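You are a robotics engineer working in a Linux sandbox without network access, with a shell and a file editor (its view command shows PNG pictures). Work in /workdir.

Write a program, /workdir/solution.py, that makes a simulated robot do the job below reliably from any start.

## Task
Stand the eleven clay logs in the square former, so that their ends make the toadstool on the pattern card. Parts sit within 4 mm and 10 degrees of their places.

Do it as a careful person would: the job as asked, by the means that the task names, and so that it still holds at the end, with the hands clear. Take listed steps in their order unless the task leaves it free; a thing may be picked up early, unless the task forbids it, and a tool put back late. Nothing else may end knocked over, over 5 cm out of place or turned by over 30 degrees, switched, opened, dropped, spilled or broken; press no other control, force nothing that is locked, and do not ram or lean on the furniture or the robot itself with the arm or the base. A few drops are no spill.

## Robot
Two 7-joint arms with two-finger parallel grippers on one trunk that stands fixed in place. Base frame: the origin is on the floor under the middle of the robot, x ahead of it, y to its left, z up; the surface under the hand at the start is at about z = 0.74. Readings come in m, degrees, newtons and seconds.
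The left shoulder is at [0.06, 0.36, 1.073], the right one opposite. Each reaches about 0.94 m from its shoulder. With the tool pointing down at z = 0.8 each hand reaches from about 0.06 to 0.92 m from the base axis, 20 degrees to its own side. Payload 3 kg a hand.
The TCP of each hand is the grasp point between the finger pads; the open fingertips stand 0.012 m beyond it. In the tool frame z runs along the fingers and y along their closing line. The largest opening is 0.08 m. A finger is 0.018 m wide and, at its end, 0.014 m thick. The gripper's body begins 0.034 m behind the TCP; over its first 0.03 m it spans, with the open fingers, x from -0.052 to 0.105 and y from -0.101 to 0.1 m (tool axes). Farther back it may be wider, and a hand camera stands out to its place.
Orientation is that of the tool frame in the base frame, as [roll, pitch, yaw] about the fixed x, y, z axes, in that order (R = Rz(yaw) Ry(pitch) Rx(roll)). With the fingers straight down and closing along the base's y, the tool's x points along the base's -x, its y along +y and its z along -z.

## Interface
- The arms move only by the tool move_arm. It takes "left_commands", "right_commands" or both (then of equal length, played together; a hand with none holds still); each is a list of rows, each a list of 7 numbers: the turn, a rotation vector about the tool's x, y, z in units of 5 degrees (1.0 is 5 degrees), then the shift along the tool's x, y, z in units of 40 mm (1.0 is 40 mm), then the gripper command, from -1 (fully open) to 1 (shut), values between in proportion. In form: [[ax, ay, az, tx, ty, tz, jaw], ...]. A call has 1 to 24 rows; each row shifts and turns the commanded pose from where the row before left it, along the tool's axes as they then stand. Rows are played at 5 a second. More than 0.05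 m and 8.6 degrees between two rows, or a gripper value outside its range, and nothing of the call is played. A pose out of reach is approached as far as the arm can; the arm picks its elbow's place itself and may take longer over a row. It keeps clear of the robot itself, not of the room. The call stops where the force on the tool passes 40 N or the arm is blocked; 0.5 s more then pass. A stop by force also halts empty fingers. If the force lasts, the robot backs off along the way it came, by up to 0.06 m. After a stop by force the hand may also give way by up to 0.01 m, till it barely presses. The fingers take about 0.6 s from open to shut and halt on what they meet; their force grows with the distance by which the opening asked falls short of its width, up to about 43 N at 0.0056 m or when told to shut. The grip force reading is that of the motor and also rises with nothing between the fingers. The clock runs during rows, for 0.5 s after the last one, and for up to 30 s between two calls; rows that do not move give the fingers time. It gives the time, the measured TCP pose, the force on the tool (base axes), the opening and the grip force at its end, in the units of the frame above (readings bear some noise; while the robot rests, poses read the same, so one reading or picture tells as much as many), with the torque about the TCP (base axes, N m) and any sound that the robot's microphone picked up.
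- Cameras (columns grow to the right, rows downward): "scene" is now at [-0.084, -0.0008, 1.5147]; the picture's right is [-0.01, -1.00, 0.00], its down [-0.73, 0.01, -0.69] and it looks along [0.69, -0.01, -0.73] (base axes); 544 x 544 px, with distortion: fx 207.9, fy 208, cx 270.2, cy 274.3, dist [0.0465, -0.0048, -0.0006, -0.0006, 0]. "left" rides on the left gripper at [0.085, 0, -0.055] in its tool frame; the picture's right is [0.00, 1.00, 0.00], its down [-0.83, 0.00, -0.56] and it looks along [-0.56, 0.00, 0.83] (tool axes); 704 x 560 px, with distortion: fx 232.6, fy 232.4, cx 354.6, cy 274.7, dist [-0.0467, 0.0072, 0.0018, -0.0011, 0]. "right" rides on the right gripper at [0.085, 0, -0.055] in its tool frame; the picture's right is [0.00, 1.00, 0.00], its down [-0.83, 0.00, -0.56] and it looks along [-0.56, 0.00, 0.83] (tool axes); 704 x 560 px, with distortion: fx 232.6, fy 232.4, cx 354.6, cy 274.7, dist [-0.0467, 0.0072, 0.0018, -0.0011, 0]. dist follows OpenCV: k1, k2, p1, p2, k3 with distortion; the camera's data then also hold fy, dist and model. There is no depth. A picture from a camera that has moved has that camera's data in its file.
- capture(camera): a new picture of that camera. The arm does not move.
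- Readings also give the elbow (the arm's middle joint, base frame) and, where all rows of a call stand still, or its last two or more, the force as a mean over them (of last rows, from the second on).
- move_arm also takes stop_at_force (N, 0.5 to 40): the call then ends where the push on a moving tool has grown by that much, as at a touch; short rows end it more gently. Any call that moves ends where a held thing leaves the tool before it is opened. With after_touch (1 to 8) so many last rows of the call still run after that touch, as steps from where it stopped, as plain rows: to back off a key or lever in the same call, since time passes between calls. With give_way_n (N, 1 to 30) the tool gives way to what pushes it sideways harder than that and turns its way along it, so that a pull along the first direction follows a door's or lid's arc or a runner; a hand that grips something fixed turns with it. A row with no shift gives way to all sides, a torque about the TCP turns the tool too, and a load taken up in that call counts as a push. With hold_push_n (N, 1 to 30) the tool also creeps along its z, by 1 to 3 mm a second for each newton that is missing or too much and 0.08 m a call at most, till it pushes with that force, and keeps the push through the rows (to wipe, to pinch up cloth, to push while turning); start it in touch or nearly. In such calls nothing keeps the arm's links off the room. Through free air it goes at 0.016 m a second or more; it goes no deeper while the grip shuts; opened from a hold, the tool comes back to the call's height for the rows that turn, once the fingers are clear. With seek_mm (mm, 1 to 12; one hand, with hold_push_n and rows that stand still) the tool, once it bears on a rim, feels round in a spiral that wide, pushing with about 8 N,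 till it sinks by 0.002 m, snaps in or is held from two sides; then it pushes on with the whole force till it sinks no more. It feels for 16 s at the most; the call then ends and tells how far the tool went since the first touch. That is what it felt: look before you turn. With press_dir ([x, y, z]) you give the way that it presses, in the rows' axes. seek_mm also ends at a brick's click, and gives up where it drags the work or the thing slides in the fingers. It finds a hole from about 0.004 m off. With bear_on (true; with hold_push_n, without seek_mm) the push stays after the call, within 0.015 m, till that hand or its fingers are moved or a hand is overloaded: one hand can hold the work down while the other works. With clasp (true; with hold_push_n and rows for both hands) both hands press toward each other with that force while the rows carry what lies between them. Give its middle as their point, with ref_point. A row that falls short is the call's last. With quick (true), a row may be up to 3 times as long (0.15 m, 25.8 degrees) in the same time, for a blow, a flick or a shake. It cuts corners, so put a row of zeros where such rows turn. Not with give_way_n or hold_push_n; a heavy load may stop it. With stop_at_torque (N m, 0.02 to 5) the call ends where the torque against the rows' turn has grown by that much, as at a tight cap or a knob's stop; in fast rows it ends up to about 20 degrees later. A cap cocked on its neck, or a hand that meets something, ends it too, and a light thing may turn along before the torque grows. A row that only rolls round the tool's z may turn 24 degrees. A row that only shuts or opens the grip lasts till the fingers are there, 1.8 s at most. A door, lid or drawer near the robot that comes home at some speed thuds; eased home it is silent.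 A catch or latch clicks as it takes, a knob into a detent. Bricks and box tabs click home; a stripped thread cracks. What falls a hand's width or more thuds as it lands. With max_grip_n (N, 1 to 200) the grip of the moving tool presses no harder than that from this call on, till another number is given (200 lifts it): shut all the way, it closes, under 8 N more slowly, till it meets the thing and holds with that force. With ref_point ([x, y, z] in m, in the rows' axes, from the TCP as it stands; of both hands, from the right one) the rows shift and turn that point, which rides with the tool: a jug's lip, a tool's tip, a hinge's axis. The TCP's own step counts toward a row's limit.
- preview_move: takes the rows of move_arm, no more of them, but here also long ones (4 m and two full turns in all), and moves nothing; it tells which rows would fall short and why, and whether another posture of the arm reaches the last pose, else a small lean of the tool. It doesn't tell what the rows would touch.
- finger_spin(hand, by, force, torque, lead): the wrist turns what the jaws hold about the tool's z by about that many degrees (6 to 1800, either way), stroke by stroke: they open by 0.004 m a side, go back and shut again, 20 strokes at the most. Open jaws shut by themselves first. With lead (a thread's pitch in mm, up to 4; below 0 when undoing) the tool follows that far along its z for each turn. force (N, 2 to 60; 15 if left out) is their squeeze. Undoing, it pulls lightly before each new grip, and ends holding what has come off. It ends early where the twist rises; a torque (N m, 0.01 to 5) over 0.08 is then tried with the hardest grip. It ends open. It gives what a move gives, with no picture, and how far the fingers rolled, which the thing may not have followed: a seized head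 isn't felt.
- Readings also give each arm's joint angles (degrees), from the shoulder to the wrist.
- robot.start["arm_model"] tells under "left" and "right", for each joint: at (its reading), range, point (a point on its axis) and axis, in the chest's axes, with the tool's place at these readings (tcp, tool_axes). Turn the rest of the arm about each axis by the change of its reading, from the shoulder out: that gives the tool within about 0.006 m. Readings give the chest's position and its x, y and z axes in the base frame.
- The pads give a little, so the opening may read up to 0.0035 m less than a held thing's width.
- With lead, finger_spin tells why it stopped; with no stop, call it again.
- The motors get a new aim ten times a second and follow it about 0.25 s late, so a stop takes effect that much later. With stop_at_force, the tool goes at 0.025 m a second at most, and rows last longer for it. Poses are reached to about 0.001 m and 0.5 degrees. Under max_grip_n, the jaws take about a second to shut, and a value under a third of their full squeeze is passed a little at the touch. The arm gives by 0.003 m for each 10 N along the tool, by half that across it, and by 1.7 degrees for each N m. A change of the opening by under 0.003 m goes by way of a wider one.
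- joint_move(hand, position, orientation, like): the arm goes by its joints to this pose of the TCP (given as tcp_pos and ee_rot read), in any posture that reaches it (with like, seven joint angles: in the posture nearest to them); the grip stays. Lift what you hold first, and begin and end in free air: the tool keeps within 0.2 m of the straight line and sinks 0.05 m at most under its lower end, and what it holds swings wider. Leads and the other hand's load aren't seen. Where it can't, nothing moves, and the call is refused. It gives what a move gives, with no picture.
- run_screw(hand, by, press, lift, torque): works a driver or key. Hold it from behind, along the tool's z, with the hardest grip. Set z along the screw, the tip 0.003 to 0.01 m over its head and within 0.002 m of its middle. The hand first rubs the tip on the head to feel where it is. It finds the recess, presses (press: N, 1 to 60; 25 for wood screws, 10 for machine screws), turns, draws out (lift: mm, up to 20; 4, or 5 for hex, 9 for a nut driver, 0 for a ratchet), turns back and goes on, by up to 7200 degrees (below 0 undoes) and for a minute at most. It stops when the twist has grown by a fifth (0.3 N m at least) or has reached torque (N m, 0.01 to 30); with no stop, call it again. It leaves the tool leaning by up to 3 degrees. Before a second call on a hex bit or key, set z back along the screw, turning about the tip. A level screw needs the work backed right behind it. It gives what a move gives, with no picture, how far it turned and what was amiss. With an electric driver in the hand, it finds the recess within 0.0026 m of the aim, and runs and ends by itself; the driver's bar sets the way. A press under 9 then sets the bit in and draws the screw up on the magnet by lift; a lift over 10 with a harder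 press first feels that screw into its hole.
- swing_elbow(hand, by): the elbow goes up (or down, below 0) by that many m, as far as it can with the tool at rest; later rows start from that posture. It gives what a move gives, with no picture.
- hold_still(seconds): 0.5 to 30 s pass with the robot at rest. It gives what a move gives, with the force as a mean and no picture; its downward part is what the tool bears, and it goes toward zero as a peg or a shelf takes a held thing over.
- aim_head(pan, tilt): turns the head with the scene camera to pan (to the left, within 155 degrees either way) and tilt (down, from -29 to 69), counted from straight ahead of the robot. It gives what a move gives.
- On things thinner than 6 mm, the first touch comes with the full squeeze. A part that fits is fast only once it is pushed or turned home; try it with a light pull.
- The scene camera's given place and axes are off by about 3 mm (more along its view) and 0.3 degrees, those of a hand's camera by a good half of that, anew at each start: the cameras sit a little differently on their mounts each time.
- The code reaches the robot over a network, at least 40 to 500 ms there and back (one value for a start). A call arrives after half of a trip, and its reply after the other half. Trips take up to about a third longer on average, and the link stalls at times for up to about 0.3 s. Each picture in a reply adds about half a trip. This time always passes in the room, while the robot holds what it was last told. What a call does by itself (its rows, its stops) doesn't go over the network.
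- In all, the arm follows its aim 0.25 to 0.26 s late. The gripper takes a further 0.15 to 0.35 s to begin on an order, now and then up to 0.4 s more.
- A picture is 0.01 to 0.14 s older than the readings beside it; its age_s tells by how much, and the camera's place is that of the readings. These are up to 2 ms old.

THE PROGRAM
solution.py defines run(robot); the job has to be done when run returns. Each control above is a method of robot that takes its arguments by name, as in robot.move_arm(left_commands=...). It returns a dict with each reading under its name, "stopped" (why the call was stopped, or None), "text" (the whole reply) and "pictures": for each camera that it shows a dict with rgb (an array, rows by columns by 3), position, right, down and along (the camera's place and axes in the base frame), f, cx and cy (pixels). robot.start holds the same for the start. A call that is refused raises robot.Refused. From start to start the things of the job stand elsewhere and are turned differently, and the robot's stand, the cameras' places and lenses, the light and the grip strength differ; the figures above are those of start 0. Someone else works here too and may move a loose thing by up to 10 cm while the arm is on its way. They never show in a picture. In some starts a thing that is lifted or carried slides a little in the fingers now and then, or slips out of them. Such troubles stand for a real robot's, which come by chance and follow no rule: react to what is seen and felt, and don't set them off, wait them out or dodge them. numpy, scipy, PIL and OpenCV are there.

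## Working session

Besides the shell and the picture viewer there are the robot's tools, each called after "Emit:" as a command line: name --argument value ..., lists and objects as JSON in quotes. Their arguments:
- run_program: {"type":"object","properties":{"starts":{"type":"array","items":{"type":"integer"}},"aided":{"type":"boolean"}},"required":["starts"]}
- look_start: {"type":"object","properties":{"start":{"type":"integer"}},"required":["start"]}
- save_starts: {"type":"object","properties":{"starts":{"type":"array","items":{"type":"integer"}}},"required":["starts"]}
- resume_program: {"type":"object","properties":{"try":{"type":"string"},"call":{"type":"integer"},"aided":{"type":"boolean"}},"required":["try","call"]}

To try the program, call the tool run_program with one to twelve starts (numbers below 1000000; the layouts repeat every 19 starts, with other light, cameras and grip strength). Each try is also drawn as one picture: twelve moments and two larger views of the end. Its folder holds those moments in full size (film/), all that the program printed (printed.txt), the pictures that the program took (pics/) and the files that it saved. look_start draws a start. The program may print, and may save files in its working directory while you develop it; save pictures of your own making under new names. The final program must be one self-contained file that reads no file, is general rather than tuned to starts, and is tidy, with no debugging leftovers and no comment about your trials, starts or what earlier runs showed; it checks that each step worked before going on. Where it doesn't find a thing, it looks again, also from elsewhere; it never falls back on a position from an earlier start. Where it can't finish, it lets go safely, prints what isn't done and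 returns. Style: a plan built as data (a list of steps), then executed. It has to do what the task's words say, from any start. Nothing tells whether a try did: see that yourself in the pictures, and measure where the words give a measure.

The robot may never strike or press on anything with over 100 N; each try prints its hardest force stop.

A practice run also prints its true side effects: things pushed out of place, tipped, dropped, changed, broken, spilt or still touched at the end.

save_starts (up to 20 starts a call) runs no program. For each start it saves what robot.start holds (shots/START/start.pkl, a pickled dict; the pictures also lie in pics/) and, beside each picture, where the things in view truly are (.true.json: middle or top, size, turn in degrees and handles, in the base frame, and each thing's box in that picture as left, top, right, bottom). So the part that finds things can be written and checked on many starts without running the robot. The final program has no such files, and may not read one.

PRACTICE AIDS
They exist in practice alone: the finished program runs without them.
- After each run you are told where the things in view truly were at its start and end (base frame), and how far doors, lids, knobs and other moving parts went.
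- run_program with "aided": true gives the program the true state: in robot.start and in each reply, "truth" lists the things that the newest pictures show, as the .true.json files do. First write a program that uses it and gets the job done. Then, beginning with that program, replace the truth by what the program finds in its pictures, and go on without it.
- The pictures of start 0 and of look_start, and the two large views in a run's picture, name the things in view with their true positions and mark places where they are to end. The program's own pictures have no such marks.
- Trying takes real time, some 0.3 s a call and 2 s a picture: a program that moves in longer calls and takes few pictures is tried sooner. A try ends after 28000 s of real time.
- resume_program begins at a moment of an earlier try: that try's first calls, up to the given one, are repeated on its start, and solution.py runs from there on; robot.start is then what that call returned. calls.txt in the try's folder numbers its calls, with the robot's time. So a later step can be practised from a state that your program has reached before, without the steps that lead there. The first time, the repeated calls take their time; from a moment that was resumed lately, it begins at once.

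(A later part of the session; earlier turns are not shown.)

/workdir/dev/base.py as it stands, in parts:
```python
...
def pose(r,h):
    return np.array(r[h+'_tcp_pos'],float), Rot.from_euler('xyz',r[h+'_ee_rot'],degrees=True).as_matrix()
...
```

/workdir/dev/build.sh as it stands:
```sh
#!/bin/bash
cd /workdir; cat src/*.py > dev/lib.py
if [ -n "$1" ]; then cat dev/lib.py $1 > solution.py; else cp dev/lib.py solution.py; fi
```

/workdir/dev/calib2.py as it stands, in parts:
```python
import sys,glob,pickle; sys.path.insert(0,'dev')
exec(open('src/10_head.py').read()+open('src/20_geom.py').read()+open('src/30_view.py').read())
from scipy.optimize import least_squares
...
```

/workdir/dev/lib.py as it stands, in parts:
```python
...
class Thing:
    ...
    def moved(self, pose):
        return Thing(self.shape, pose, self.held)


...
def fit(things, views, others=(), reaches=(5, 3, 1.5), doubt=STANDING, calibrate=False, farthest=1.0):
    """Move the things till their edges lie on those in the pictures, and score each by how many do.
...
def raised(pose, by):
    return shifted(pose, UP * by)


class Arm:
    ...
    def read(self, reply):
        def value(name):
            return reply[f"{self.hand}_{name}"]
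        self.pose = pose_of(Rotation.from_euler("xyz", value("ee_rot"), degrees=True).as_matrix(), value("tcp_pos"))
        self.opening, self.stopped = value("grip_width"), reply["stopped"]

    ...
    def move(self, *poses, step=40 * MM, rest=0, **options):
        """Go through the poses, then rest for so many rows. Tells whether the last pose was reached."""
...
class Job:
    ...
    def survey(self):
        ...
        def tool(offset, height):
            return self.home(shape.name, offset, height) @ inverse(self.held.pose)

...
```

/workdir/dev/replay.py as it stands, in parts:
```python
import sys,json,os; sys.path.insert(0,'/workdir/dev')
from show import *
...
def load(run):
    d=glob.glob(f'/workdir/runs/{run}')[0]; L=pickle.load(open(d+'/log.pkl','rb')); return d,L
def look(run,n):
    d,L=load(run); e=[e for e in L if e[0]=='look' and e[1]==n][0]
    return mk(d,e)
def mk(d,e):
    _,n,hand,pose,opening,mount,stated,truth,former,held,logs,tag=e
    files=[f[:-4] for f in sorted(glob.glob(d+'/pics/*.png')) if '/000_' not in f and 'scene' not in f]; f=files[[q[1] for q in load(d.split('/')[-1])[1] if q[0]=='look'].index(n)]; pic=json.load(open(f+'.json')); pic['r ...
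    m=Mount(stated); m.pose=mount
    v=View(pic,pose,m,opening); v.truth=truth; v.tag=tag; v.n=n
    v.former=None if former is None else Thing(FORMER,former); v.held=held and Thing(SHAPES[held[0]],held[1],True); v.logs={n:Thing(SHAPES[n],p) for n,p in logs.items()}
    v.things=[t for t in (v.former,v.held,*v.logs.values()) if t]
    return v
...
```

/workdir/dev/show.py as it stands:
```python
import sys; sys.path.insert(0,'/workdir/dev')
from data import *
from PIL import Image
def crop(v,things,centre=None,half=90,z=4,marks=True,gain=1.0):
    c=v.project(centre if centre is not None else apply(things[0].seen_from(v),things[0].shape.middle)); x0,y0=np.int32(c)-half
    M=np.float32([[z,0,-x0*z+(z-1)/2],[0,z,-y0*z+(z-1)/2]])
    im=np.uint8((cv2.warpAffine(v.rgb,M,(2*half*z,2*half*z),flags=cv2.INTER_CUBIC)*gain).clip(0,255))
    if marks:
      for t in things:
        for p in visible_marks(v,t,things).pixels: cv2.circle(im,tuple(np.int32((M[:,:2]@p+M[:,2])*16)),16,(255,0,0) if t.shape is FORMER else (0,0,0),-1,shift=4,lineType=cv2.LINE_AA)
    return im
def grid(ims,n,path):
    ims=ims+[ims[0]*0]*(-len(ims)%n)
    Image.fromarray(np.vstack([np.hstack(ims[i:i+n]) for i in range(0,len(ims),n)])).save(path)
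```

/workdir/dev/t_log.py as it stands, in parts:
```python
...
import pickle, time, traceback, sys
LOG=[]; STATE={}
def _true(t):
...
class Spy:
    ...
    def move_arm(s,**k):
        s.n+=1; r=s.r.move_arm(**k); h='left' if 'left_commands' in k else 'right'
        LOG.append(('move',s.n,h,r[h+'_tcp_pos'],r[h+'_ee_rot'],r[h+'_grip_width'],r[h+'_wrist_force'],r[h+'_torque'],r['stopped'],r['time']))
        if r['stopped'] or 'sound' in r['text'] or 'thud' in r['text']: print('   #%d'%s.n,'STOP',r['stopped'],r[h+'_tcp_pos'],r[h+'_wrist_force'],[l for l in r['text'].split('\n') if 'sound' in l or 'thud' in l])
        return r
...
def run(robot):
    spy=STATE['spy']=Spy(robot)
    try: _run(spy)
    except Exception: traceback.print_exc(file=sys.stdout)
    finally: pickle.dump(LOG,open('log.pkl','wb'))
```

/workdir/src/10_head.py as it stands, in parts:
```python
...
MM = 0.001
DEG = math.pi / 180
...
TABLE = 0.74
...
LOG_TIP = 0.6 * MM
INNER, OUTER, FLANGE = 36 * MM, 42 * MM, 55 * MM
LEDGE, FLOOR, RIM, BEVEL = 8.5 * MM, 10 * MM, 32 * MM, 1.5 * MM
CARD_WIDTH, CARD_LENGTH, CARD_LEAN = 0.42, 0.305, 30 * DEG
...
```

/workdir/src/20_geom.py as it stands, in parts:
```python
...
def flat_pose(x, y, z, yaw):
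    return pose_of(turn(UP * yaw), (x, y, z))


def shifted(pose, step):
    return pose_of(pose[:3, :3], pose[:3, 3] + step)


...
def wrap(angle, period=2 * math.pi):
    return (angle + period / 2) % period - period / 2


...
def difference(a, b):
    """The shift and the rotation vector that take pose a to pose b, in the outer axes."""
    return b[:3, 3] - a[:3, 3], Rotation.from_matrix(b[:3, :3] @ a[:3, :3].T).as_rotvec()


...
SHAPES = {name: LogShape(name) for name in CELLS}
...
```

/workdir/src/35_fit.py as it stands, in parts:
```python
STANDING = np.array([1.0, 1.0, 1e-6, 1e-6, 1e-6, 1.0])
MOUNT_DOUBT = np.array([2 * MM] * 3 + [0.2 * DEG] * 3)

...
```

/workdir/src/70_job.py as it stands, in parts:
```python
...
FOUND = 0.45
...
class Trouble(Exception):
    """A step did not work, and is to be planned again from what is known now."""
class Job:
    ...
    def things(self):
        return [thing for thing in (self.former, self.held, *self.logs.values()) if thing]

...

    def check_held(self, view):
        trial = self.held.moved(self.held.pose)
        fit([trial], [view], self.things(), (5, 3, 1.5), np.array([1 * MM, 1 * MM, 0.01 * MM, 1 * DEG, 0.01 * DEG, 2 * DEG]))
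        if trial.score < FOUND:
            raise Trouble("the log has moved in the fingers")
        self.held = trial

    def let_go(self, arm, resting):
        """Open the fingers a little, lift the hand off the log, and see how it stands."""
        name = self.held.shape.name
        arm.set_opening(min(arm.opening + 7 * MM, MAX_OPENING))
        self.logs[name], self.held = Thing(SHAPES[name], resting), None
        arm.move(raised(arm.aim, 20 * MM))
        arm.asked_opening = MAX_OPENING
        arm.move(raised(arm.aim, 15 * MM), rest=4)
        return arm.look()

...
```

View /workdir/v/a.png

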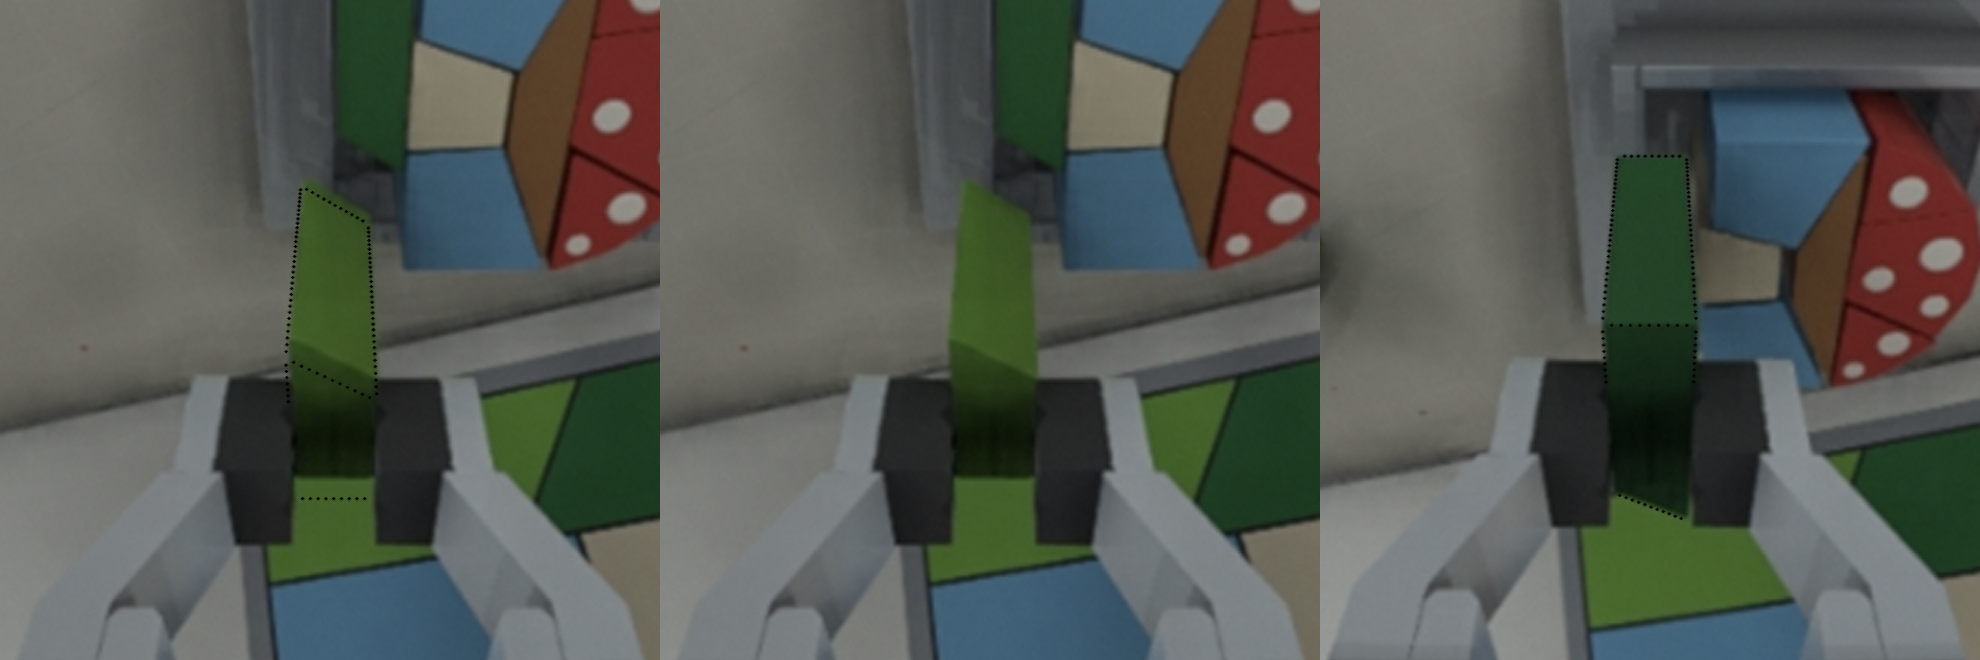

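```bash
cd /workdir && export OMP_NUM_THREADS=1; grep -B3 -A3 "did not" runs/012*/printed.txt | cut -c1-200; grep -B3 -A6 "#42 held 0.50" runs/012*/printed.txt | cut -c1-200; cat > dev/moved.py <<'E'
import sys; sys.path.insert(0,'/workdir/dev')
from replay import *
for d in sorted(glob.glob(f'/workdir/runs/{sys.argv[1]}*')):
    L=pickle.load(open(d+'/log.pkl','rb')); last={}; held=None; out=[]; was=set()
    for e in L:
        if e[0]!='look': continue
        if e[9]: was.add(e[9][0])
        for n,t in e[7].items():
            if n in last and n not in was and np.linalg.norm(np.subtract(t['centre'],last[n][1]['centre']))>0.006: out.append((n,last[n][0],e[1],last[n][1]['centre'],t['centre'],last[n][1]['yaw'],t['yaw']))
            last[n]=(e[1],t)
    print(d[-7:],out)
E
python dev/moved.py 012
```

```text
runs/012_start42/printed.txt-   #169 in: dark gr 0.55(3.7 1.7 0.0|0.0 -0.0 -1.1)
runs/012_start42/printed.txt-      true: brown (0 1.6 0|-0 -0 1.3) large r (0.1 1.1 0|-0 -0 0.3) cream (-0.6 0.4 0|-0 -0 -0.7) small r (0.4 1.8 0|-0 -0 -1.7) medium  (-0.8 1.6 0|-0 -0 1.3) small b (0.
runs/012_start42/printed.txt-#169 pick light green left firm pitch 0 w 12.0
runs/012_start42/printed.txt:TROUBLE the left hand did not arrive (None)
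runs/012_start42/printed.txt-#171 pick light green left firm pitch 0 w 12.0
runs/012_start42/printed.txt-   #173 log 0.84 (0.1 -0.1 0.0|0.0 -0.0 -0.0)
runs/012_start42/printed.txt-   width 11.4 (0.2 0.0 -0.4|0.0 0.0 0.0)
runs/012_start38/printed.txt-#36 pick large red left firm pitch 0 w 28.0
runs/012_start38/printed.txt-   #38 log 0.91 (0.9 -0.3 -0.0|0.0 -0.0 -0.4)
runs/012_start38/printed.txt-   width 27.9 (-0.2 0.0 -0.0|0.0 0.0 0.0)
runs/012_start38/printed.txt:   #42 held 0.50 change (-0.2 -0.4 -0.0|-0.0 0.0 -2.5) err (-0.9 0.0 5.4|-0.0 0.0 -2.5) tilt2 at (1.7 4.4 47.4|-0.0 0.0 -2.2)
runs/012_start38/printed.txt-      former 0.54 moved 0.4 (-0.2 0.0 -0.0|0.0 -0.0 0.4)
runs/012_start38/printed.txt-   #44 held 0.55 change (-0.8 -0.3 -0.0|-0.3 -0.0 -1.3) err (-2.0 -0.6 5.6|-0.3 -0.0 -3.5) tilt2 at (-2.1 -0.8 27.6|-0.3 -0.0 -1.8)
runs/012_start38/printed.txt-      former 0.47 moved 0.2 (-0.2 -0.1 -0.0|0.0 -0.0 0.2)
runs/012_start38/printed.txt-      former 0.48 moved 0.2 (-0.1 -0.3 -0.0|0.0 -0.0 0.6)
runs/012_start38/printed.txt-   #53 in: large r 0.42(2.2 -0.9 -0.0|-0.0 -0.0 -0.5)
runs/012_start38/printed.txt-      true: brown (-1.3 -3.5 0|-0.4) large r (1.6 -2.8 0|-0.4)
start38 [('picket fence', 5, 7, [0.652, 0.357, 0.755], [0.699, 0.357, 0.755], -84.0, -95.0), ('picket fence', 7, 9, [0.699, 0.357, 0.755], [0.652, 0.357, 0.755], -95.0, -84.0), ('baking pin', 9, 12, [0.622, -0.385, 0.818], [0.672, -0.385, 0.818], -90.0, -90.0), ('picket fence', 9, 21, [0.652, 0.357, 0.755], [0.699, 0.357, 0.755], -84.0, -95.0), ('baking pin', 26, 28, [0.672, -0.385, 0.818], [0.622, -0.385, 0.818], -90.0, -90.0), ('picket fence', 26, 28, [0.699, 0.357, 0.755], [0.652, 0.357, 0.755], -95.0, -84.0), ('baking pin', 28, 36, [0.622, -0.385, 0.818], [0.672, -0.385, 0.818], -90.0, -90.0), ('picket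 fence', 28, 36, [0.652, 0.357, 0.755], [0.699, 0.357, 0.755], -84.0, -95.0), ('baking pin', 36, 38, [0.672, -0.385, 0.818], [0.622, -0.385, 0.818], -90.0, -90.0), ('picket fence', 36, 42, [0.699, 0.357, 0.755], [0.652, 0.357, 0.755], -95.0, -84.0), ('baking pin', 53, 72, [0.622, -0.385, 0.818], [0.722, -0.385, 0.818], -90.0, -90.0), ('baking pin', 72, 93, [0.722, -0.385, 0.818], [0.672, -0.385, 0.818], -90.0, -90.0), ('picket fence', 53, 112, [0.652, 0.357, 0.755], [0.702, 0.434, 0.755], -84.0, -86.0), ('picket fence', 112, 116, [0.702, 0.434, 0.755], [0.699, 0.357, 0.755], -86.0, -95.0), ('baking pin', 125, 127, [0.672, -0.385, 0.818], [0.622, -0.385, 0.818], -90.0, -90.0), ('baking pin', 127, 132, [0.622, -0.385, 0.818], [0.672, -0.385, 0.818], -90.0, -90.0), ('baking pin', 147, 165, [0.672, -0.385, 0.818], [0.722, -0.385, 0.818], -90.0, -90.0)]
start39 [('picket fence', 5, 7, [0.652, 0.357, 0.755], [0.699, 0.357, 0.755], -84.0, -95.0), ('picket fence', 7, 9, [0.699, 0.357, 0.755], [0.652, 0.357, 0.755], -95.0, -84.0), ('baking pin', 9, 12, [0.622, -0.385, 0.818], [0.672, -0.385, 0.818], -90.0, -90.0), ('baking pin', 14, 24, [0.672, -0.385, 0.818], [0.722, -0.385, 0.818], -90.0, -90.0), ('picket fence', 9, 39, [0.652, 0.357, 0.755], [0.702, 0.434, 0.755], -84.0, -86.0), ('picket fence', 39, 58, [0.702, 0.434, 0.755], [0.652, 0.357, 0.755], -86.0, -84.0), ('baking pin', 74, 85, [0.722, -0.385, 0.818], [0.672, -0.385, 0.818], -90.0, -90.0), ('baking pin', 98, 103, [0.672, -0.385, 0.818], [0.722, -0.385, 0.818], -90.0, -90.0), ('baking pin', 133, 136, [0.722, -0.385, 0.818], [0.622, -0.385, 0.818], -90.0, -90.0), ('baking pin', 136, 142, [0.622, -0.385, 0.818], [0.722, -0.385, 0.818], -90.0, -90.0), ('baking pin', 188, 197, [0.722, -0.385, 0.818], [0.672, -0.385, 0.818],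 -90.0, -90.0), ('baking pin', 207, 214, [0.672, -0.385, 0.818], [0.722, -0.385, 0.818], -90.0, -90.0)]
start40 [('picket fence', 5, 7, [0.652, 0.307, 0.755], [0.699, 0.307, 0.755], -84.0, -95.0), ('picket fence', 7, 9, [0.699, 0.307, 0.755], [0.652, 0.307, 0.755], -95.0, -84.0), ('baking pin', 9, 12, [0.622, -0.435, 0.818], [0.672, -0.435, 0.818], -90.0, -90.0), ('baking pin', 14, 27, [0.672, -0.435, 0.818], [0.622, -0.435, 0.818], -90.0, -90.0), ('picket fence', 53, 56, [0.652, 0.307, 0.755], [0.699, 0.307, 0.755], -84.0, -95.0), ('picket fence', 56, 63, [0.699, 0.307, 0.755], [0.652, 0.307, 0.755], -95.0, -84.0), ('baking pin', 53, 77, [0.622, -0.435, 0.818], [0.672, -0.435, 0.818], -90.0, -90.0), ('baking pin', 77, 82, [0.672, -0.435, 0.818], [0.622, -0.435, 0.818], -90.0, -90.0), ('baking pin', 93, 96, [0.622, -0.435, 0.818], [0.672, -0.435, 0.818], -90.0, -90.0), ('picket fence', 163, 184, [0.652, 0.307, 0.755], [0.655, 0.384, 0.755], -84.0, -93.0), ('picket fence', 184, 188, [0.655, 0.384, 0.755], [0.652, 0.307, 0.755], -93.0, -84.0), ('baking pin', 132, 188, [0.672, -0.435, 0.818], [0.622, -0.435, 0.818], -90.0, -90.0)]
start41 [('picket fence', 5, 7, [0.652, 0.407, 0.755], [0.699, 0.407, 0.755], -84.0, -95.0), ('baking pin', 7, 9, [0.622, -0.335, 0.818], [0.672, -0.335, 0.818], -90.0, -90.0), ('baking pin', 12, 14, [0.672, -0.335, 0.818], [0.722, -0.335, 0.818], -90.0, -90.0), ('baking pin', 14, 16, [0.722, -0.335, 0.818], [0.622, -0.335, 0.818], -90.0, -90.0), ('baking pin', 16, 25, [0.622, -0.335, 0.818], [0.672, -0.335, 0.818], -90.0, -90.0), ('baking pin', 93, 97, [0.672, -0.335, 0.818], [0.722, -0.335, 0.818], -90.0, -90.0), ('picket fence', 21, 116, [0.699, 0.407, 0.755], [0.652, 0.407, 0.755], -95.0, -84.0), ('baking pin', 97, 116, [0.722, -0.335, 0.818],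 [0.622, -0.335, 0.818], -90.0, -90.0), ('baking pin', 116, 122, [0.622, -0.335, 0.818], [0.672, -0.335, 0.818], -90.0, -90.0), ('picket fence', 158, 175, [0.652, 0.407, 0.755], [0.699, 0.407, 0.755], -84.0, -95.0), ('baking pin', 220, 223, [0.672, -0.335, 0.818], [0.722, -0.335, 0.818], -90.0, -90.0)]
start42 [('picket fence', 5, 7, [0.652, 0.257, 0.755], [0.699, 0.257, 0.755], -84.0, -95.0), ('picket fence', 7, 9, [0.699, 0.257, 0.755], [0.652, 0.257, 0.755], -95.0, -84.0), ('picket fence', 20, 38, [0.652, 0.257, 0.755], [0.699, 0.257, 0.755], -84.0, -95.0), ('baking pin', 12, 132, [0.672, -0.485, 0.818], [0.622, -0.485, 0.818], -90.0, -90.0), ('baking pin', 132, 152, [0.622, -0.485, 0.818], [0.722, -0.485, 0.818], -90.0, -90.0), ('picket fence', 112, 173, [0.699, 0.257, 0.755], [0.702, 0.334, 0.755], -95.0, -86.0), ('baking pin', 179, 181, [0.722, -0.485, 0.818], [0.672, -0.485, 0.818], -90.0, -90.0), ('picket fence', 192, 198, [0.702, 0.334, 0.755], [0.699, 0.257, 0.755], -86.0, -95.0), ('baking pin', 198, 200, [0.672, -0.485, 0.818], [0.622, -0.485, 0.818], -90.0, -90.0), ('picket fence', 198, 200, [0.699, 0.257, 0.755], [0.652, 0.257, 0.755], -95.0, -84.0), ('baking pin', 200, 209, [0.622, -0.485, 0.818], [0.672, -0.485, 0.818], -90.0, -90.0), ('picket fence', 200, 209, [0.652, 0.257, 0.755], [0.699, 0.257, 0.755], -84.0, -95.0), ('baking pin', 209, 212, [0.672, -0.485, 0.818], [0.622, -0.485, 0.818], -90.0, -90.0)]
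start43 [('baking pin', 12, 14, [0.672, -0.335, 0.818], [0.722, -0.335, 0.818], -90.0, -90.0), ('baking pin', 14, 16, [0.722, -0.335, 0.818], [0.672, -0.335, 0.818], -90.0, -90.0), ('baking pin', 16, 21, [0.672, -0.335, 0.818], [0.772, -0.335, 0.818], -90.0, -90.0), ('baking pin', 21, 25, [0.772, -0.335, 0.818], [0.672, -0.335, 0.818], -90.0, -90.0), ('picket fence', 7, 25, [0.702, 0.407, 0.755], [0.749, 0.407, 0.755], -84.0, -95.0), ('picket fence', 34, 36, [0.749, 0.407, 0.755], [0.702, 0.407, 0.755], -95.0, -84.0), ('baking pin', 34, 41, [0.672, -0.335, 0.818], [0.772, -0.335, 0.818], -90.0, -90.0), ('picket fence', 36, 55, [0.702, 0.407, 0.755], [0.752, 0.484, 0.755], -84.0, -86.0), ('picket fence', 55, 60, [0.752, 0.484, 0.755], [0.702, 0.407, 0.755], -86.0, -84.0), ('picket fence', 68, 74, [0.702, 0.407, 0.755], [0.749, 0.407, 0.755], -84.0, -95.0), ('baking pin', 104, 110, [0.772, -0.335, 0.818], [0.722, -0.335, 0.818], -90.0, -90.0), ('baking pin', 110, 112, [0.722, -0.335, 0.818], [0.672, -0.335, 0.818], -90.0, -90.0), ('baking pin', 121, 123, [0.672, -0.335, 0.818], [0.722, -0.335, 0.818], -90.0, -90.0), ('picket fence', 106, 127, [0.749, 0.407, 0.755], [0.702, 0.407, 0.755], -95.0, -84.0), ('baking pin', 123, 127, [0.722, -0.335, 0.818], [0.672, -0.335, 0.818], -90.0, -90.0), ('baking pin', 137, 140, [0.672, -0.335, 0.818], [0.772, -0.335, 0.818], -90.0, -90.0), ('picket fence', 137, 161, [0.702, 0.407, 0.755], [0.749, 0.407, 0.755], -84.0, -95.0), ('picket fence', 161, 166, [0.749, 0.407, 0.755], [0.702, 0.407, 0.755], -95.0, -84.0), ('baking pin', 140, 179, [0.772, -0.335, 0.818], [0.672, -0.335, 0.818], -90.0, -90.0), ('picket fence', 179, 185, [0.702, 0.407, 0.755], [0.749, 0.407, 0.755], -84.0, -95.0), ('baking pin', 179, 198, [0.672, -0.335, 0.818], [0.772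, -0.335, 0.818], -90.0, -90.0), ('baking pin', 198, 203, [0.772, -0.335, 0.818], [0.722, -0.335, 0.818], -90.0, -90.0), ('baking pin', 203, 205, [0.722, -0.335, 0.818], [0.772, -0.335, 0.818], -90.0, -90.0), ('baking pin', 205, 213, [0.772, -0.335, 0.818], [0.722, -0.335, 0.818], -90.0, -90.0), ('picket fence', 196, 216, [0.749, 0.407, 0.755], [0.702, 0.407, 0.755], -95.0, -84.0)]
```

```bash
cd /workdir && export OMP_NUM_THREADS=1 && sed -i "s/if n in last and n not in was and/if (n in SHAPES or 'former' in n) and n in last and n not in was and/" dev/moved.py && cat >> dev/replay.py <<'E'
def tpose(t):
    if 'former' in t['name']: return flat_pose(*t['centre'][:2],TABLE,t['yaw']*DEG)
    s=SHAPES[t['name'][:-9]]; mid=(s.outline.max(0)+s.outline.min(0))/2
    return flat_pose(*t['centre'][:2],t['centre'][2]-0.02,t['yaw']*DEG)@flat_pose(-mid[0],-mid[1],0,0)
def dd(a,b,per=360):
    s,r=difference(a,b); s=s@a[:3,:3]; r=r@a[:3,:3]; r[2]=wrap(r[2],per*DEG)
    return np.r_[s*1e3,r/DEG]
def looks(pat,keep=lambda e:True):
    for d in sorted(glob.glob(f'/workdir/runs/{pat}')):
        if not os.path.exists(d+'/log.pkl'): continue
        d,L=load(d.split('/')[-1])
        for e in L:
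            if e[0]=='look' and keep(e): v=mk(d,e); v.run=d.split('/')[-1]; yield v
np.set_printoptions(precision=2,suppress=True,linewidth=200)
E
cat > dev/e9.py <<'E'
import sys; sys.path.insert(0,'dev')
from replay import *
R=[]; seen=set()
for v in looks('012*',lambda e:e[9]):
    n=v.held.shape.name
    if (v.run,n) in seen: continue
    seen.add((v.run,n))
    T=tpose(v.truth[n]); row=[]
    a=v.held.moved(v.held.pose); fit([a],[v],v.things,(5,3,1.5),np.array([1*MM,1*MM,.01*MM,1*DEG,.01*DEG,2*DEG]))
    down=-v.tool[2,:3]; B=[]
    for s in (0,2,4,6):
        b=v.held.moved(shifted(v.held.pose,down*s*MM)); fit([b],[v],v.things,(4,2.5,1.5),np.array([.5*MM,1*MM,2*MM,1*DEG,.3*DEG,2*DEG])); B.append(b)
    b=max(B,key=lambda t:t.score); sl=(b.pose[:3,3]-v.held.pose[:3,3])@down*1e3
    ea,eb=dd(T,v.tool@a.pose),dd(T,v.tool@b.pose)
    R.append([a.score,b.score,sl,*ea,*eb])
    if abs(sl)>1 or b.score>a.score+0.05: print(v.run,v.n,n,np.array([a.score,b.score,sl]),ea,eb)
R=np.array(R); k=np.abs(R[:,5])<2; print(R[k].mean(0)); print(R[k].std(0))
E
python dev/e9.py
```

```text
012_start38 42 large red [0.5  0.7  4.66] [-0.88  0.01  5.4  -0.03  0.   -2.52] [-0.18  0.05  0.74 -0.29  0.   -0.86]
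012_start38 79 small red [0.8  0.86 0.52] [-0.08 -0.16 -0.21  0.38 -0.1   1.53] [-0.62 -0.06 -0.73  0.39 -0.11  0.61]
012_start38 116 small blue [0.76 0.82 1.09] [-0.35  0.51  1.78  0.4   0.32 -0.68] [-0.15 -0.48  0.68  0.43  0.41  0.78]
012_start38 171 light green [0.73 0.89 3.66] [-2.46  0.    3.3   0.28  0.1  -1.06] [-0.48  0.35 -0.36  0.35  0.09  0.6 ]
012_start40 137 large blue [0.8  0.86 0.41] [ 0.61  0.62  0.7  -0.2   0.06  0.96] [ 0.52  0.13  0.29 -0.18  0.08  0.22]
012_start41 43 large red [0.76 0.87 0.65] [-0.   -0.48  0.79 -0.19 -0.2  -0.58] [ 0.49 -0.38  0.14 -0.03 -0.23  0.07]
012_start41 227 curved blue [0.69 0.78 1.09] [ 0.09 -0.35  0.6  -0.48  0.63 -0.5 ] [-0.47  0.35 -0.5  -0.49  0.65 -0.97]
012_start42 81 small red [0.7  0.9  1.32] [ 0.42 -0.49  1.04  0.36 -0.2   2.92] [-0.85 -0.39 -0.15  0.17 -0.22  1.22]
012_start43 41 large red [0.79 0.85 0.53] [-0.59  0.13  0.3  -0.25  0.1  -0.75] [-0.06  0.24 -0.23 -0.1   0.08 -0.03]
012_start43 127 small blue [0.83 0.89 0.62] [ 0.14 -1.03  0.51  0.   -0.04  0.33] [ 0.19 -0.24 -0.11  0.01 -0.12 -0.52]
[ 0.83  0.85  0.09  0.06 -0.05  0.04 -0.1   0.01  0.11  0.02 -0.03 -0.05 -0.1   0.01  0.1 ]
[0.06 0.05 0.35 0.4  0.47 0.5  0.42 0.28 0.71 0.4  0.41 0.41 0.42 0.27 0.58]
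```

```bash
cd /workdir && export OMP_NUM_THREADS=1 && python - <<'E'
p='src/70_job.py'; s=open(p).read()
a=s.index("    def check_held"); b=s.index("    def let_go")
s=s[:a]+'''    def check_held(self, view):
        """Measure the log in the fingers, where it may have slid down."""
        trials = [self.held.moved(shifted(self.held.pose, -view.tool[2, :3] * slide * MM)) for slide in (0, 2, 4, 6)]
        for trial in trials:
            fit([trial], [view], self.things(), (4, 2.5, 1.5), IN_FINGERS)
        best = max(trials, key=lambda trial: trial.score)
        if best.score < FOUND:
            raise Trouble("the log has moved in the fingers")
        self.held = best

'''+s[b:]
open(p,'w').write(s)
p='src/35_fit.py'; s=open(p).read()
s=s.replace("MOUNT_DOUBT =","IN_FINGERS = np.array([0.5 * MM, 1 * MM, 2 * MM, 1 * DEG, 0.3 * DEG, 2 * DEG])\nMOUNT_DOUBT =")
open(p,'w').write(s)
p='src/10_head.py'; s=open(p).read()
s=s.replace("INNER, OUTER, FLANGE = 36 * MM, 42 * MM, 55 * MM","INNER, OUTER, FLANGE = 36 * MM, 42.2 * MM, 54.7 * MM").replace("LEDGE, FLOOR, RIM, BEVEL = 8.5 * MM, 10 * MM, 32 * MM, 1.5 * MM","LEDGE, FLOOR, RIM, BEVEL = 9 * MM, 10 * MM, 32 * MM, 1.6 * MM")
open(p,'w').write(s)
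p='dev/t_log.py'; s=open(p).read()
s=s.replace("LOG=[]; STATE={}","""LOG=[]; STATE={}; LINES=[]; _print=print
def print(*a):
    LINES.append(' '.join(map(str,a)))
    if a and str(a[0]).startswith(('TROUBLE','!')): _print('#%d'%STATE['spy'].n,*a)""")
s=s.replace("    finally: pickle.dump(LOG,open('log.pkl','wb'))","""    finally:
        try:
            job=STATE['job']
            if job.held or len(job.logs)<11: job.busy.asked_opening=job.busy.opening; job.busy.move(raised(job.busy.aim,0.05)); job.busy.look()
        except Exception: pass
        pickle.dump(LOG,open('log.pkl','wb')); open('log.txt','w').write('\\n'.join(LINES)+'\\n')""")
s=s.replace("if r['stopped'] or 'sound' in r['text'] or 'thud' in r['text']: print('   #%d'%s.n,'STOP',r['stopped'],","if r['stopped'] or 'sound' in r['text'] or 'thud' in r['text']: print('   #%d'%s.n,'STOP',str(r['stopped']).replace('the force on the tool changed by as much as was asked; the commanded pose now lies on the row\\'s line, as far along as the tool got','touch'),")
open(p,'w').write(s)
import sys; sys.path.insert(0,'dev')
from replay import *
d,L=load('012_start42')
for e in L:
    if 169<=e[1]<=173 and e[0]=='move': print(e[1:])
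E
grep -n "^17[0-3] " runs/012_start42/calls.txt; dev/build.sh dev/t_log.py
```

```text
(170, 'right', [0.4228, -0.477, 1.0219], [-179.9, -0.2, 179.7], 0.0794, [0.1, -0.2, 0.1], [0.01, 0.0, -0.01], None, 339.4)
(171, 'left', [0.7184, 0.0916, 0.8163], [-179.9, 0.5, -161.5], 0.0263, [-0.2, -0.1, 0.1], [0.02, 0.02, 0.01], None, 343.6)
(172, 'left', [0.7095, 0.0949, 0.8077], [-179.9, -0.4, -161.5], 0.0263, [0.1, 0.0, 0.8], [0.01, -0.02, -0.01], None, 345.7)
170:170 339.4 s move_arm
171:171 343.6 s move_arm
172:172 345.7 s move_arm
173:173 345.9 s capture
```

Emit:
run_program --starts '[44,45,46,47,48,49,50,51,52,53,54,55]' --aided true

```text
start 44: the simulator could not run this start; take another

start 45: the simulator could not run this start; take another

start 46: the simulator could not run this start; take another

start 47: the program ran to its end; ended at 627 s after 237 calls; force stops 0; side effects: none; picture: runs/013_start47/film.png
truly, at the start (base frame, m): square cane former middle [0.738, 0.1, 0.756], turned -114.0 degrees; dark green clay log middle [0.503, -0.25, 0.76], turned -166.0 degrees; light green clay log middle [0.597, 0.179, 0.76], turned 148.0 degrees; small blue clay log middle [0.778, -0.027, 0.76], turned 140.0 degrees; cream clay log middle [0.665, -0.158, 0.76], turned 43.0 degrees; large blue clay log middle [0.673, -0.27, 0.76], turned -141.0 degrees; brown clay log middle [0.466, -0.062, 0.76], turned 83.0 degrees; small red clay log middle [0.603, 0.012, 0.76], turned -114.0 degrees; large red clay log middle [0.546, -0.001, 0.76], turned 69.0 degrees; medium red clay log middle [0.677, -0.096, 0.76], turned -63.0 degrees; yellow clay log middle [0.479, 0.085, 0.76], turned 133.0 degrees; curved blue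 clay log middle [0.725, -0.224, 0.76], turned 103.0 degrees; tiny purple toadstool middle [0.469, 0.362, 0.758], turned -90.0 degrees; baking pin middle [0.622, -0.385, 0.818], turned -90.0 degrees; stone well middle [0.537, 0.36, 0.75], turned -90.0 degrees; baking pin middle [0.672, -0.385, 0.818], turned -90.0 degrees
truly, at the end (base frame, m): square cane former middle [0.738, 0.1, 0.756], turned -114.0 degrees; dark green clay log middle [0.762, 0.122, 0.77], turned 156.0 degrees; light green clay log middle [0.733, 0.135, 0.77], turned 155.0 degrees; small blue clay log middle [0.763, 0.099, 0.77], turned 155.0 degrees; cream clay log middle [0.748, 0.112, 0.77], turned 155.0 degrees; large blue clay log middle [0.722, 0.117, 0.77], turned 155.0 degrees; brown clay log middle [0.739, 0.101, 0.77], turned 155.0 degrees; small red clay log middle [0.755, 0.074, 0.77], turned 155.0 degrees; large red clay log middle [0.732, 0.081, 0.77], turned 156.0 degrees; medium red clay log middle [0.715, 0.093, 0.77], turned 155.0 degrees; yellow clay log middle [0.749, 0.069, 0.77], turned 154.0 degrees; curved blue clay log middle [0.707, 0.089, 0.77], turned 154.0 degrees; tiny orange toadstool middle [0.432, 0.497, 0.758], turned -90.0 degrees; tiny yellow toadstool middle [0.482, 0.427, 0.758], turned -90.0 degrees; tiny purple toadstool middle [0.469, 0.362, 0.758], turned -90.0 degrees; orange snail middle [0.546, 0.434, 0.756], turned -70.0 degrees
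#140 TROUBLE relayed

start 48: the simulator could not run this start; take another

start 49: the simulator could not run this start; take another

start 50: the simulator could not run this start; take another

start 51: the simulator could not run this start; take another

start 52: the program ran to its end; ended at 623 s after 222 calls; force stops 0; side effects: none; picture: runs/013_start52/film.png
truly, at the start (base frame, m): square cane former middle [0.534, -0.193, 0.756], turned 35.0 degrees; dark green clay log middle [0.646, -0.227, 0.76], turned -66.0 degrees; light green clay log middle [0.746, 0.113, 0.76], turned -129.0 degrees; small blue clay log middle [0.731, -0.072, 0.76], turned 16.0 degrees; cream clay log middle [0.785, -0.088, 0.76], turned 127.0 degrees; large blue clay log middle [0.683, -0.053, 0.76], turned -179.0 degrees; brown clay log middle [0.759, 0.043, 0.76], turned -121.0 degrees; small red clay log middle [0.724, -0.253, 0.76], turned -105.0 degrees; large red clay log middle [0.637, 0.153, 0.76], turned 107.0 degrees; medium red clay log middle [0.83, -0.148, 0.76], turned 29.0 degrees; yellow clay log middle [0.681, -0.145, 0.76], turned 122.0 degrees; curved blue clay log middle [0.831, -0.24, 0.76], turned -121.0 degrees; tiny purple toadstool middle [0.519, 0.312, 0.758], turned -90.0 degrees; stone well middle [0.587, 0.31, 0.75], turned -90.0 degrees; blue garden seat middle [0.649, 0.31, 0.755], turned -102.0 degrees; picket fence middle [0.702, 0.307, 0.755], turned -84.0 degrees
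truly, at the end (base frame, m): square cane former middle [0.534, -0.193, 0.756], turned 35.0 degrees; dark green clay log middle [0.503, -0.199, 0.77], turned -55.0 degrees; light green clay log middle [0.521, -0.225, 0.77], turned -53.0 degrees; small blue clay log middle [0.514, -0.179, 0.77], turned -54.0 degrees; cream clay log middle [0.52, -0.198, 0.77], turned -55.0 degrees; large blue clay log middle [0.54, -0.215, 0.77], turned -55.0 degrees; brown clay log middle [0.534, -0.193, 0.77], turned -55.0 degrees; small red clay log middle [0.534, -0.163, 0.77], turned -55.0 degrees; large red clay log middle [0.551, -0.181, 0.77], turned -55.0 degrees; medium red clay log middle [0.56, -0.199, 0.77], turned -55.0 degrees; yellow clay log middle [0.54, -0.162, 0.77], turned -54.0 degrees; curved blue clay log middle [0.566, -0.198, 0.77], turned -55.0 degrees; tiny orange toadstool middle [0.482, 0.447, 0.758], turned -90.0 degrees; tiny yellow toadstool middle [0.532, 0.377, 0.758], turned -90.0 degrees; tiny purple toadstool middle [0.519, 0.312, 0.758], turned -90.0 degrees; orange snail middle [0.596, 0.384, 0.756], turned -70.0 degrees

start 53: the program did not end by itself; ended at 31 s after 18 calls; force stops 0; side effects: none; picture: runs/013_start53/film.png
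truly, at the start (base frame, m): square cane former middle [0.749, 0.053, 0.756], turned -20.0 degrees; dark green clay log middle [0.547, 0.026, 0.76], turned 176.0 degrees; light green clay log middle [0.679, 0.225, 0.76], turned -22.0 degrees; small blue clay log middle [0.606, 0.186, 0.76], turned -65.0 degrees; cream clay log middle [0.754, -0.073, 0.76], turned -94.0 degrees; large blue clay log middle [0.884, -0.024, 0.76], turned -59.0 degrees; brown clay log middle [0.871, 0.184, 0.76], turned 117.0 degrees; small red clay log middle [0.73, 0.235, 0.76], turned 110.0 degrees; large red clay log middle [0.768, -0.182, 0.76], turned 101.0 degrees; medium red clay log middle [0.815, -0.094, 0.76], turned -40.0 degrees; yellow clay log middle [0.681, -0.093, 0.76], turned -63.0 degrees; curved blue clay log middle [0.771, -0.29, 0.76], turned 143.0 degrees; baking pin middle [0.722, -0.385, 0.818], turned -90.0 degrees; baking pin middle [0.772, -0.385, 0.818], turned -90.0 degrees; tiny purple toadstool middle [0.569, 0.362, 0.758], turned -90.0 degrees; drilled pin block middle [0.772, -0.385, 0.754], turned -90.0 degrees
truly, at the end (base frame, m): square cane former middle [0.749, 0.053, 0.756], turned -20.0 degrees; dark green clay log middle [0.547, 0.026, 0.76], turned 176.0 degrees; light green clay log middle [0.679, 0.225, 0.76], turned -22.0 degrees; small blue clay log middle [0.606, 0.186, 0.76], turned -65.0 degrees; cream clay log middle [0.754, -0.073, 0.76], turned -94.0 degrees; large blue clay log middle [0.884, -0.024, 0.76], turned -59.0 degrees; brown clay log middle [0.871, 0.184, 0.76], turned 117.0 degrees; small red clay log middle [0.73, 0.235, 0.76], turned 110.0 degrees; large red clay log middle [0.768, -0.182, 0.76], turned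 101.0 degrees; medium red clay log middle [0.815, -0.094, 0.76], turned -40.0 degrees; yellow clay log middle [0.681, -0.093, 0.76], turned -63.0 degrees; curved blue clay log middle [0.771, -0.29, 0.76], turned 143.0 degrees; tiny orange toadstool middle [0.532, 0.497, 0.758], turned -90.0 degrees; tiny yellow toadstool middle [0.582, 0.427, 0.758], turned -90.0 degrees; tiny purple toadstool middle [0.569, 0.362, 0.758], turned -90.0 degrees; orange snail middle [0.646, 0.434, 0.756], turned -70.0 degrees

start 54: the program did not end by itself; ended at 30 s after 18 calls; force stops 0; side effects: none; picture: runs/013_start54/film.png
truly, at the start (base frame, m): square cane former middle [0.736, -0.116, 0.756], turned -113.0 degrees; dark green clay log middle [0.846, -0.056, 0.76], turned 75.0 degrees; light green clay log middle [0.675, 0.098, 0.76], turned 133.0 degrees; small blue clay log middle [0.696, 0.032, 0.76], turned -85.0 degrees; cream clay log middle [0.738, 0.154, 0.76], turned -150.0 degrees; large blue clay log middle [0.62, -0.265, 0.76], turned -174.0 degrees; brown clay log middle [0.801, 0.029, 0.76], turned 135.0 degrees; small red clay log middle [0.532, -0.159, 0.76], turned 126.0 degrees; large red clay log middle [0.522, 0.054, 0.76], turned -8.0 degrees; medium red clay log middle [0.738, -0.292, 0.76], turned 15.0 degrees; yellow clay log middle [0.609, -0.041, 0.76], turned -21.0 degrees; curved blue clay log middle [0.739, -0.373, 0.76], turned 52.0 degrees; blue garden seat middle [0.649, 0.26, 0.755], turned -102.0 degrees; stone well middle [0.587, 0.26, 0.75], turned -90.0 degrees; picket fence middle [0.702, 0.257, 0.755], turned -84.0 degrees; tiny purple toadstool middle [0.519, 0.262, 0.758], turned -90.0 degrees
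truly, at the end (base frame, m): square cane former middle [0.736, -0.116, 0.756], turned -113.0 degrees; dark green clay log middle [0.846, -0.056, 0.76], turned 75.0 degrees; light green clay log middle [0.675, 0.098, 0.76], turned 133.0 degrees; small blue clay log middle [0.696, 0.032, 0.76], turned -85.0 degrees; cream clay log middle [0.738, 0.154, 0.76], turned -150.0 degrees; large blue clay log middle [0.62, -0.265, 0.76], turned -174.0 degrees; brown clay log middle [0.801, 0.029, 0.76], turned 135.0 degrees; small red clay log middle [0.532, -0.159, 0.76], turned 126.0 degrees; large red clay log middle [0.522, 0.054, 0.76], turned -8.0 degrees; medium red clay log middle [0.738, -0.292, 0.76], turned 15.0 degrees; yellow clay log middle [0.609, -0.041, 0.76], turned -21.0 degrees; curved blue clay log middle [0.739, -0.373, 0.76], turned 52.0 degrees; tiny orange toadstool middle [0.482, 0.397, 0.758], turned -90.0 degrees; tiny yellow toadstool middle [0.532, 0.327, 0.758], turned -90.0 degrees; garden base middle [0.632, 0.512, 0.753], turned -90.0 degrees; orange snail middle [0.596, 0.334, 0.756], turned -70.0 degrees

start 55: the program ran to its end; ended at 600 s after 226 calls; force stops 0; side effects: none; picture: runs/013_start55/film.png
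truly, at the start (base frame, m): square cane former middle [0.569, 0.004, 0.756], turned -169.0 degrees; dark green clay log middle [0.677, -0.123, 0.76], turned 88.0 degrees; light green clay log middle [0.759, 0.01, 0.76], turned 142.0 degrees; small blue clay log middle [0.741, 0.159, 0.76], turned 176.0 degrees; cream clay log middle [0.454, -0.096, 0.76], turned 41.0 degrees; large blue clay log middle [0.784, -0.149, 0.76], turned -130.0 degrees; brown clay log middle [0.533, 0.101, 0.76], turned -5.0 degrees; small red clay log middle [0.698, 0.215, 0.76], turned -140.0 degrees; large red clay log middle [0.81, 0.106, 0.76], turned 30.0 degrees; medium red clay log middle [0.589, -0.152, 0.76], turned 150.0 degrees; yellow clay log middle [0.671, 0.001, 0.76], turned 38.0 degrees; curved blue clay log middle [0.635, 0.139, 0.76], turned -99.0 degrees; tiny purple toadstool middle [0.519, 0.312, 0.758], turned -90.0 degrees; tiny yellow toadstool middle [0.532, 0.377, 0.758], turned -90.0 degrees; stone well middle [0.587, 0.31, 0.75], turned -90.0 degrees; orange snail middle [0.596, 0.384, 0.756], turned -70.0 degrees
truly, at the end (base frame, m): square cane former middle [0.569, 0.004, 0.756], turned -169.0 degrees; dark green clay log middle [0.539, 0.012, 0.77], turned -80.0 degrees; light green clay log middle [0.544, -0.021, 0.77], turned -79.0 degrees; small blue clay log middle [0.558, 0.026, 0.77], turned -79.0 degrees; cream clay log middle [0.555, 0.007, 0.77], turned -80.0 degrees; large blue clay log middle [0.566, -0.018, 0.77], turned -79.0 degrees; brown clay log middle [0.57, 0.004, 0.77], turned -79.0 degrees; small red clay log middle [0.583, 0.032, 0.77], turned -80.0 degrees; large red clay log middle [0.59, 0.008, 0.77], turned -79.0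 degrees; medium red clay log middle [0.591, -0.013, 0.77], turned -79.0 degrees; yellow clay log middle [0.588, 0.03, 0.77], turned -80.0 degrees; curved blue clay log middle [0.596, -0.014, 0.77], turned -79.0 degrees; tiny orange toadstool middle [0.482, 0.447, 0.758], turned -90.0 degrees; tiny yellow toadstool middle [0.532, 0.377, 0.758], turned -90.0 degrees; tiny purple toadstool middle [0.519, 0.312, 0.758], turned -90.0 degrees; orange snail middle [0.596, 0.384, 0.756], turned -70.0 degrees
#133 TROUBLE the large blue log is not where it was
```

```bash
cd /workdir; ls runs | grep 013; tail -n 5 runs/013_start53/printed.txt runs/013_start53/calls.txt; ls runs/013_start53; free -m; cat /sys/fs/cgroup/memory.max /sys/fs/cgroup/memory.peak /sys/fs/cgroup/memory.events 2>/dev/null; nproc; df -h /workdir | tail -1; du -sh runs; ps aux --sort=-rss | head -5 | cut -c1-200; dmesg 2>/dev/null | tail -5
```

```text
013_start44
013_start45
013_start46
013_start47
013_start48
013_start49
013_start50
013_start51
013_start52
013_start53
013_start54
013_start55
==> runs/013_start53/printed.txt <==

==> runs/013_start53/calls.txt <==
14 23.9 s capture
15 27.9 s move_arm
16 28.1 s capture
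17 31.1 s move_arm
18 31.3 s capture
calls.txt
film
film.png
pics
printed.txt
solution.py
               total        used        free      shared  buff/cache   available
Mem:            3987         344        3690          13         151        3642
Swap:              0           0           0
2
/dev/vda        252G  2.2G   79G   3% /
747M	runs
USER       PID %CPU %MEM    VSZ   RSS TTY      STAT START   TIME COMMAND
root         1  0.6  0.3  67612 13240 ?        S<Ll 18:05   0:59 /process_api --firecracker-init --addr 0.0.0.0:2024 --max-ws-buffer-size 32768 --block-local-connections --log-vsock-port 5002 --contro
agent     7887  0.0  0.1   7112  4232 ?        R    20:40   0:00 ps aux --sort=-rss
agent     7889  0.0  0.0   7696  3392 ?        S    20:40   0:00 cut -c1-200
```

```bash
cd /workdir && export OMP_NUM_THREADS=1 && cat > dev/e10.py <<'E'
import sys,time,resource; sys.path.insert(0,'dev')
from replay import *
import cProfile,pstats
V=list(looks('013_start55',lambda e:e[1]<=18))
for v in V:
    v.mount=[w for w in V if np.allclose(w.mount.stated,v.mount.stated)][0].mount
job=Job.__new__(Job); job.held=None; job.logs={}; job.former=None; job.look_around=lambda l:V
print(resource.getrusage(0).ru_maxrss/1e3)
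pr=cProfile.Profile(); pr.enable(); job.survey(); pr.disable()
print(resource.getrusage(0).ru_maxrss/1e3,len(job.logs))
pstats.Stats(pr).sort_stats('cumtime').print_stats(18)
E
python dev/e10.py | cut -c1-150 | grep -v '^$'
```

```text
129.996
439.312 11
         6673656 function calls (6673646 primitive calls) in 67.621 seconds
   Ordered by: cumulative time
   List reduced from 287 to 18 due to restriction <18>
   ncalls  tottime  percall  cumtime  percall filename:lineno(function)
        1    0.002    0.002   67.629   67.629 /workdir/dev/lib.py:942(survey)
        2    0.004    0.002   51.588   25.794 /workdir/dev/lib.py:624(find_logs)
      802    4.886    0.006   48.805    0.061 /workdir/dev/lib.py:456(fit)
       42    0.030    0.001   41.550    0.989 /workdir/dev/lib.py:607(best_fit)
       19    0.057    0.003   16.715    0.880 /workdir/dev/lib.py:569(search)
      283    5.462    0.019   16.512    0.058 /workdir/dev/lib.py:560(match)
     4434    2.178    0.000   15.610    0.004 /workdir/dev/lib.py:405(visible_marks)
     4062    3.391    0.001   11.445    0.003 /workdir/dev/lib.py:430(measure_edges)
    27083    5.730    0.000   11.244    0.000 /workdir/dev/lib.py:315(project)
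    13604    0.379    0.000    9.382    0.001 {built-in method builtins.sum}
    30314    0.162    0.000    9.315    0.000 /workdir/dev/lib.py:549(layer)
     6011    3.723    0.001    6.473    0.001 /workdir/dev/lib.py:186(hides)
      540    0.102    0.000    5.805    0.011 /workdir/dev/lib.py:556(<genexpr>)
   192704    5.186    0.000    5.186    0.000 {method 'reduce' of 'numpy.ufunc' objects}
    13086    0.266    0.000    4.219    0.000 /workdir/dev/lib.py:279(sample)
    10574    1.470    0.000    4.138    0.000 /workdir/dev/lib.py:114(difference)
    13086    3.953    0.000    3.953    0.000 {remap}
      606    2.484    0.004    3.932    0.006 /workdir/dev/lib.py:354(shows)
```

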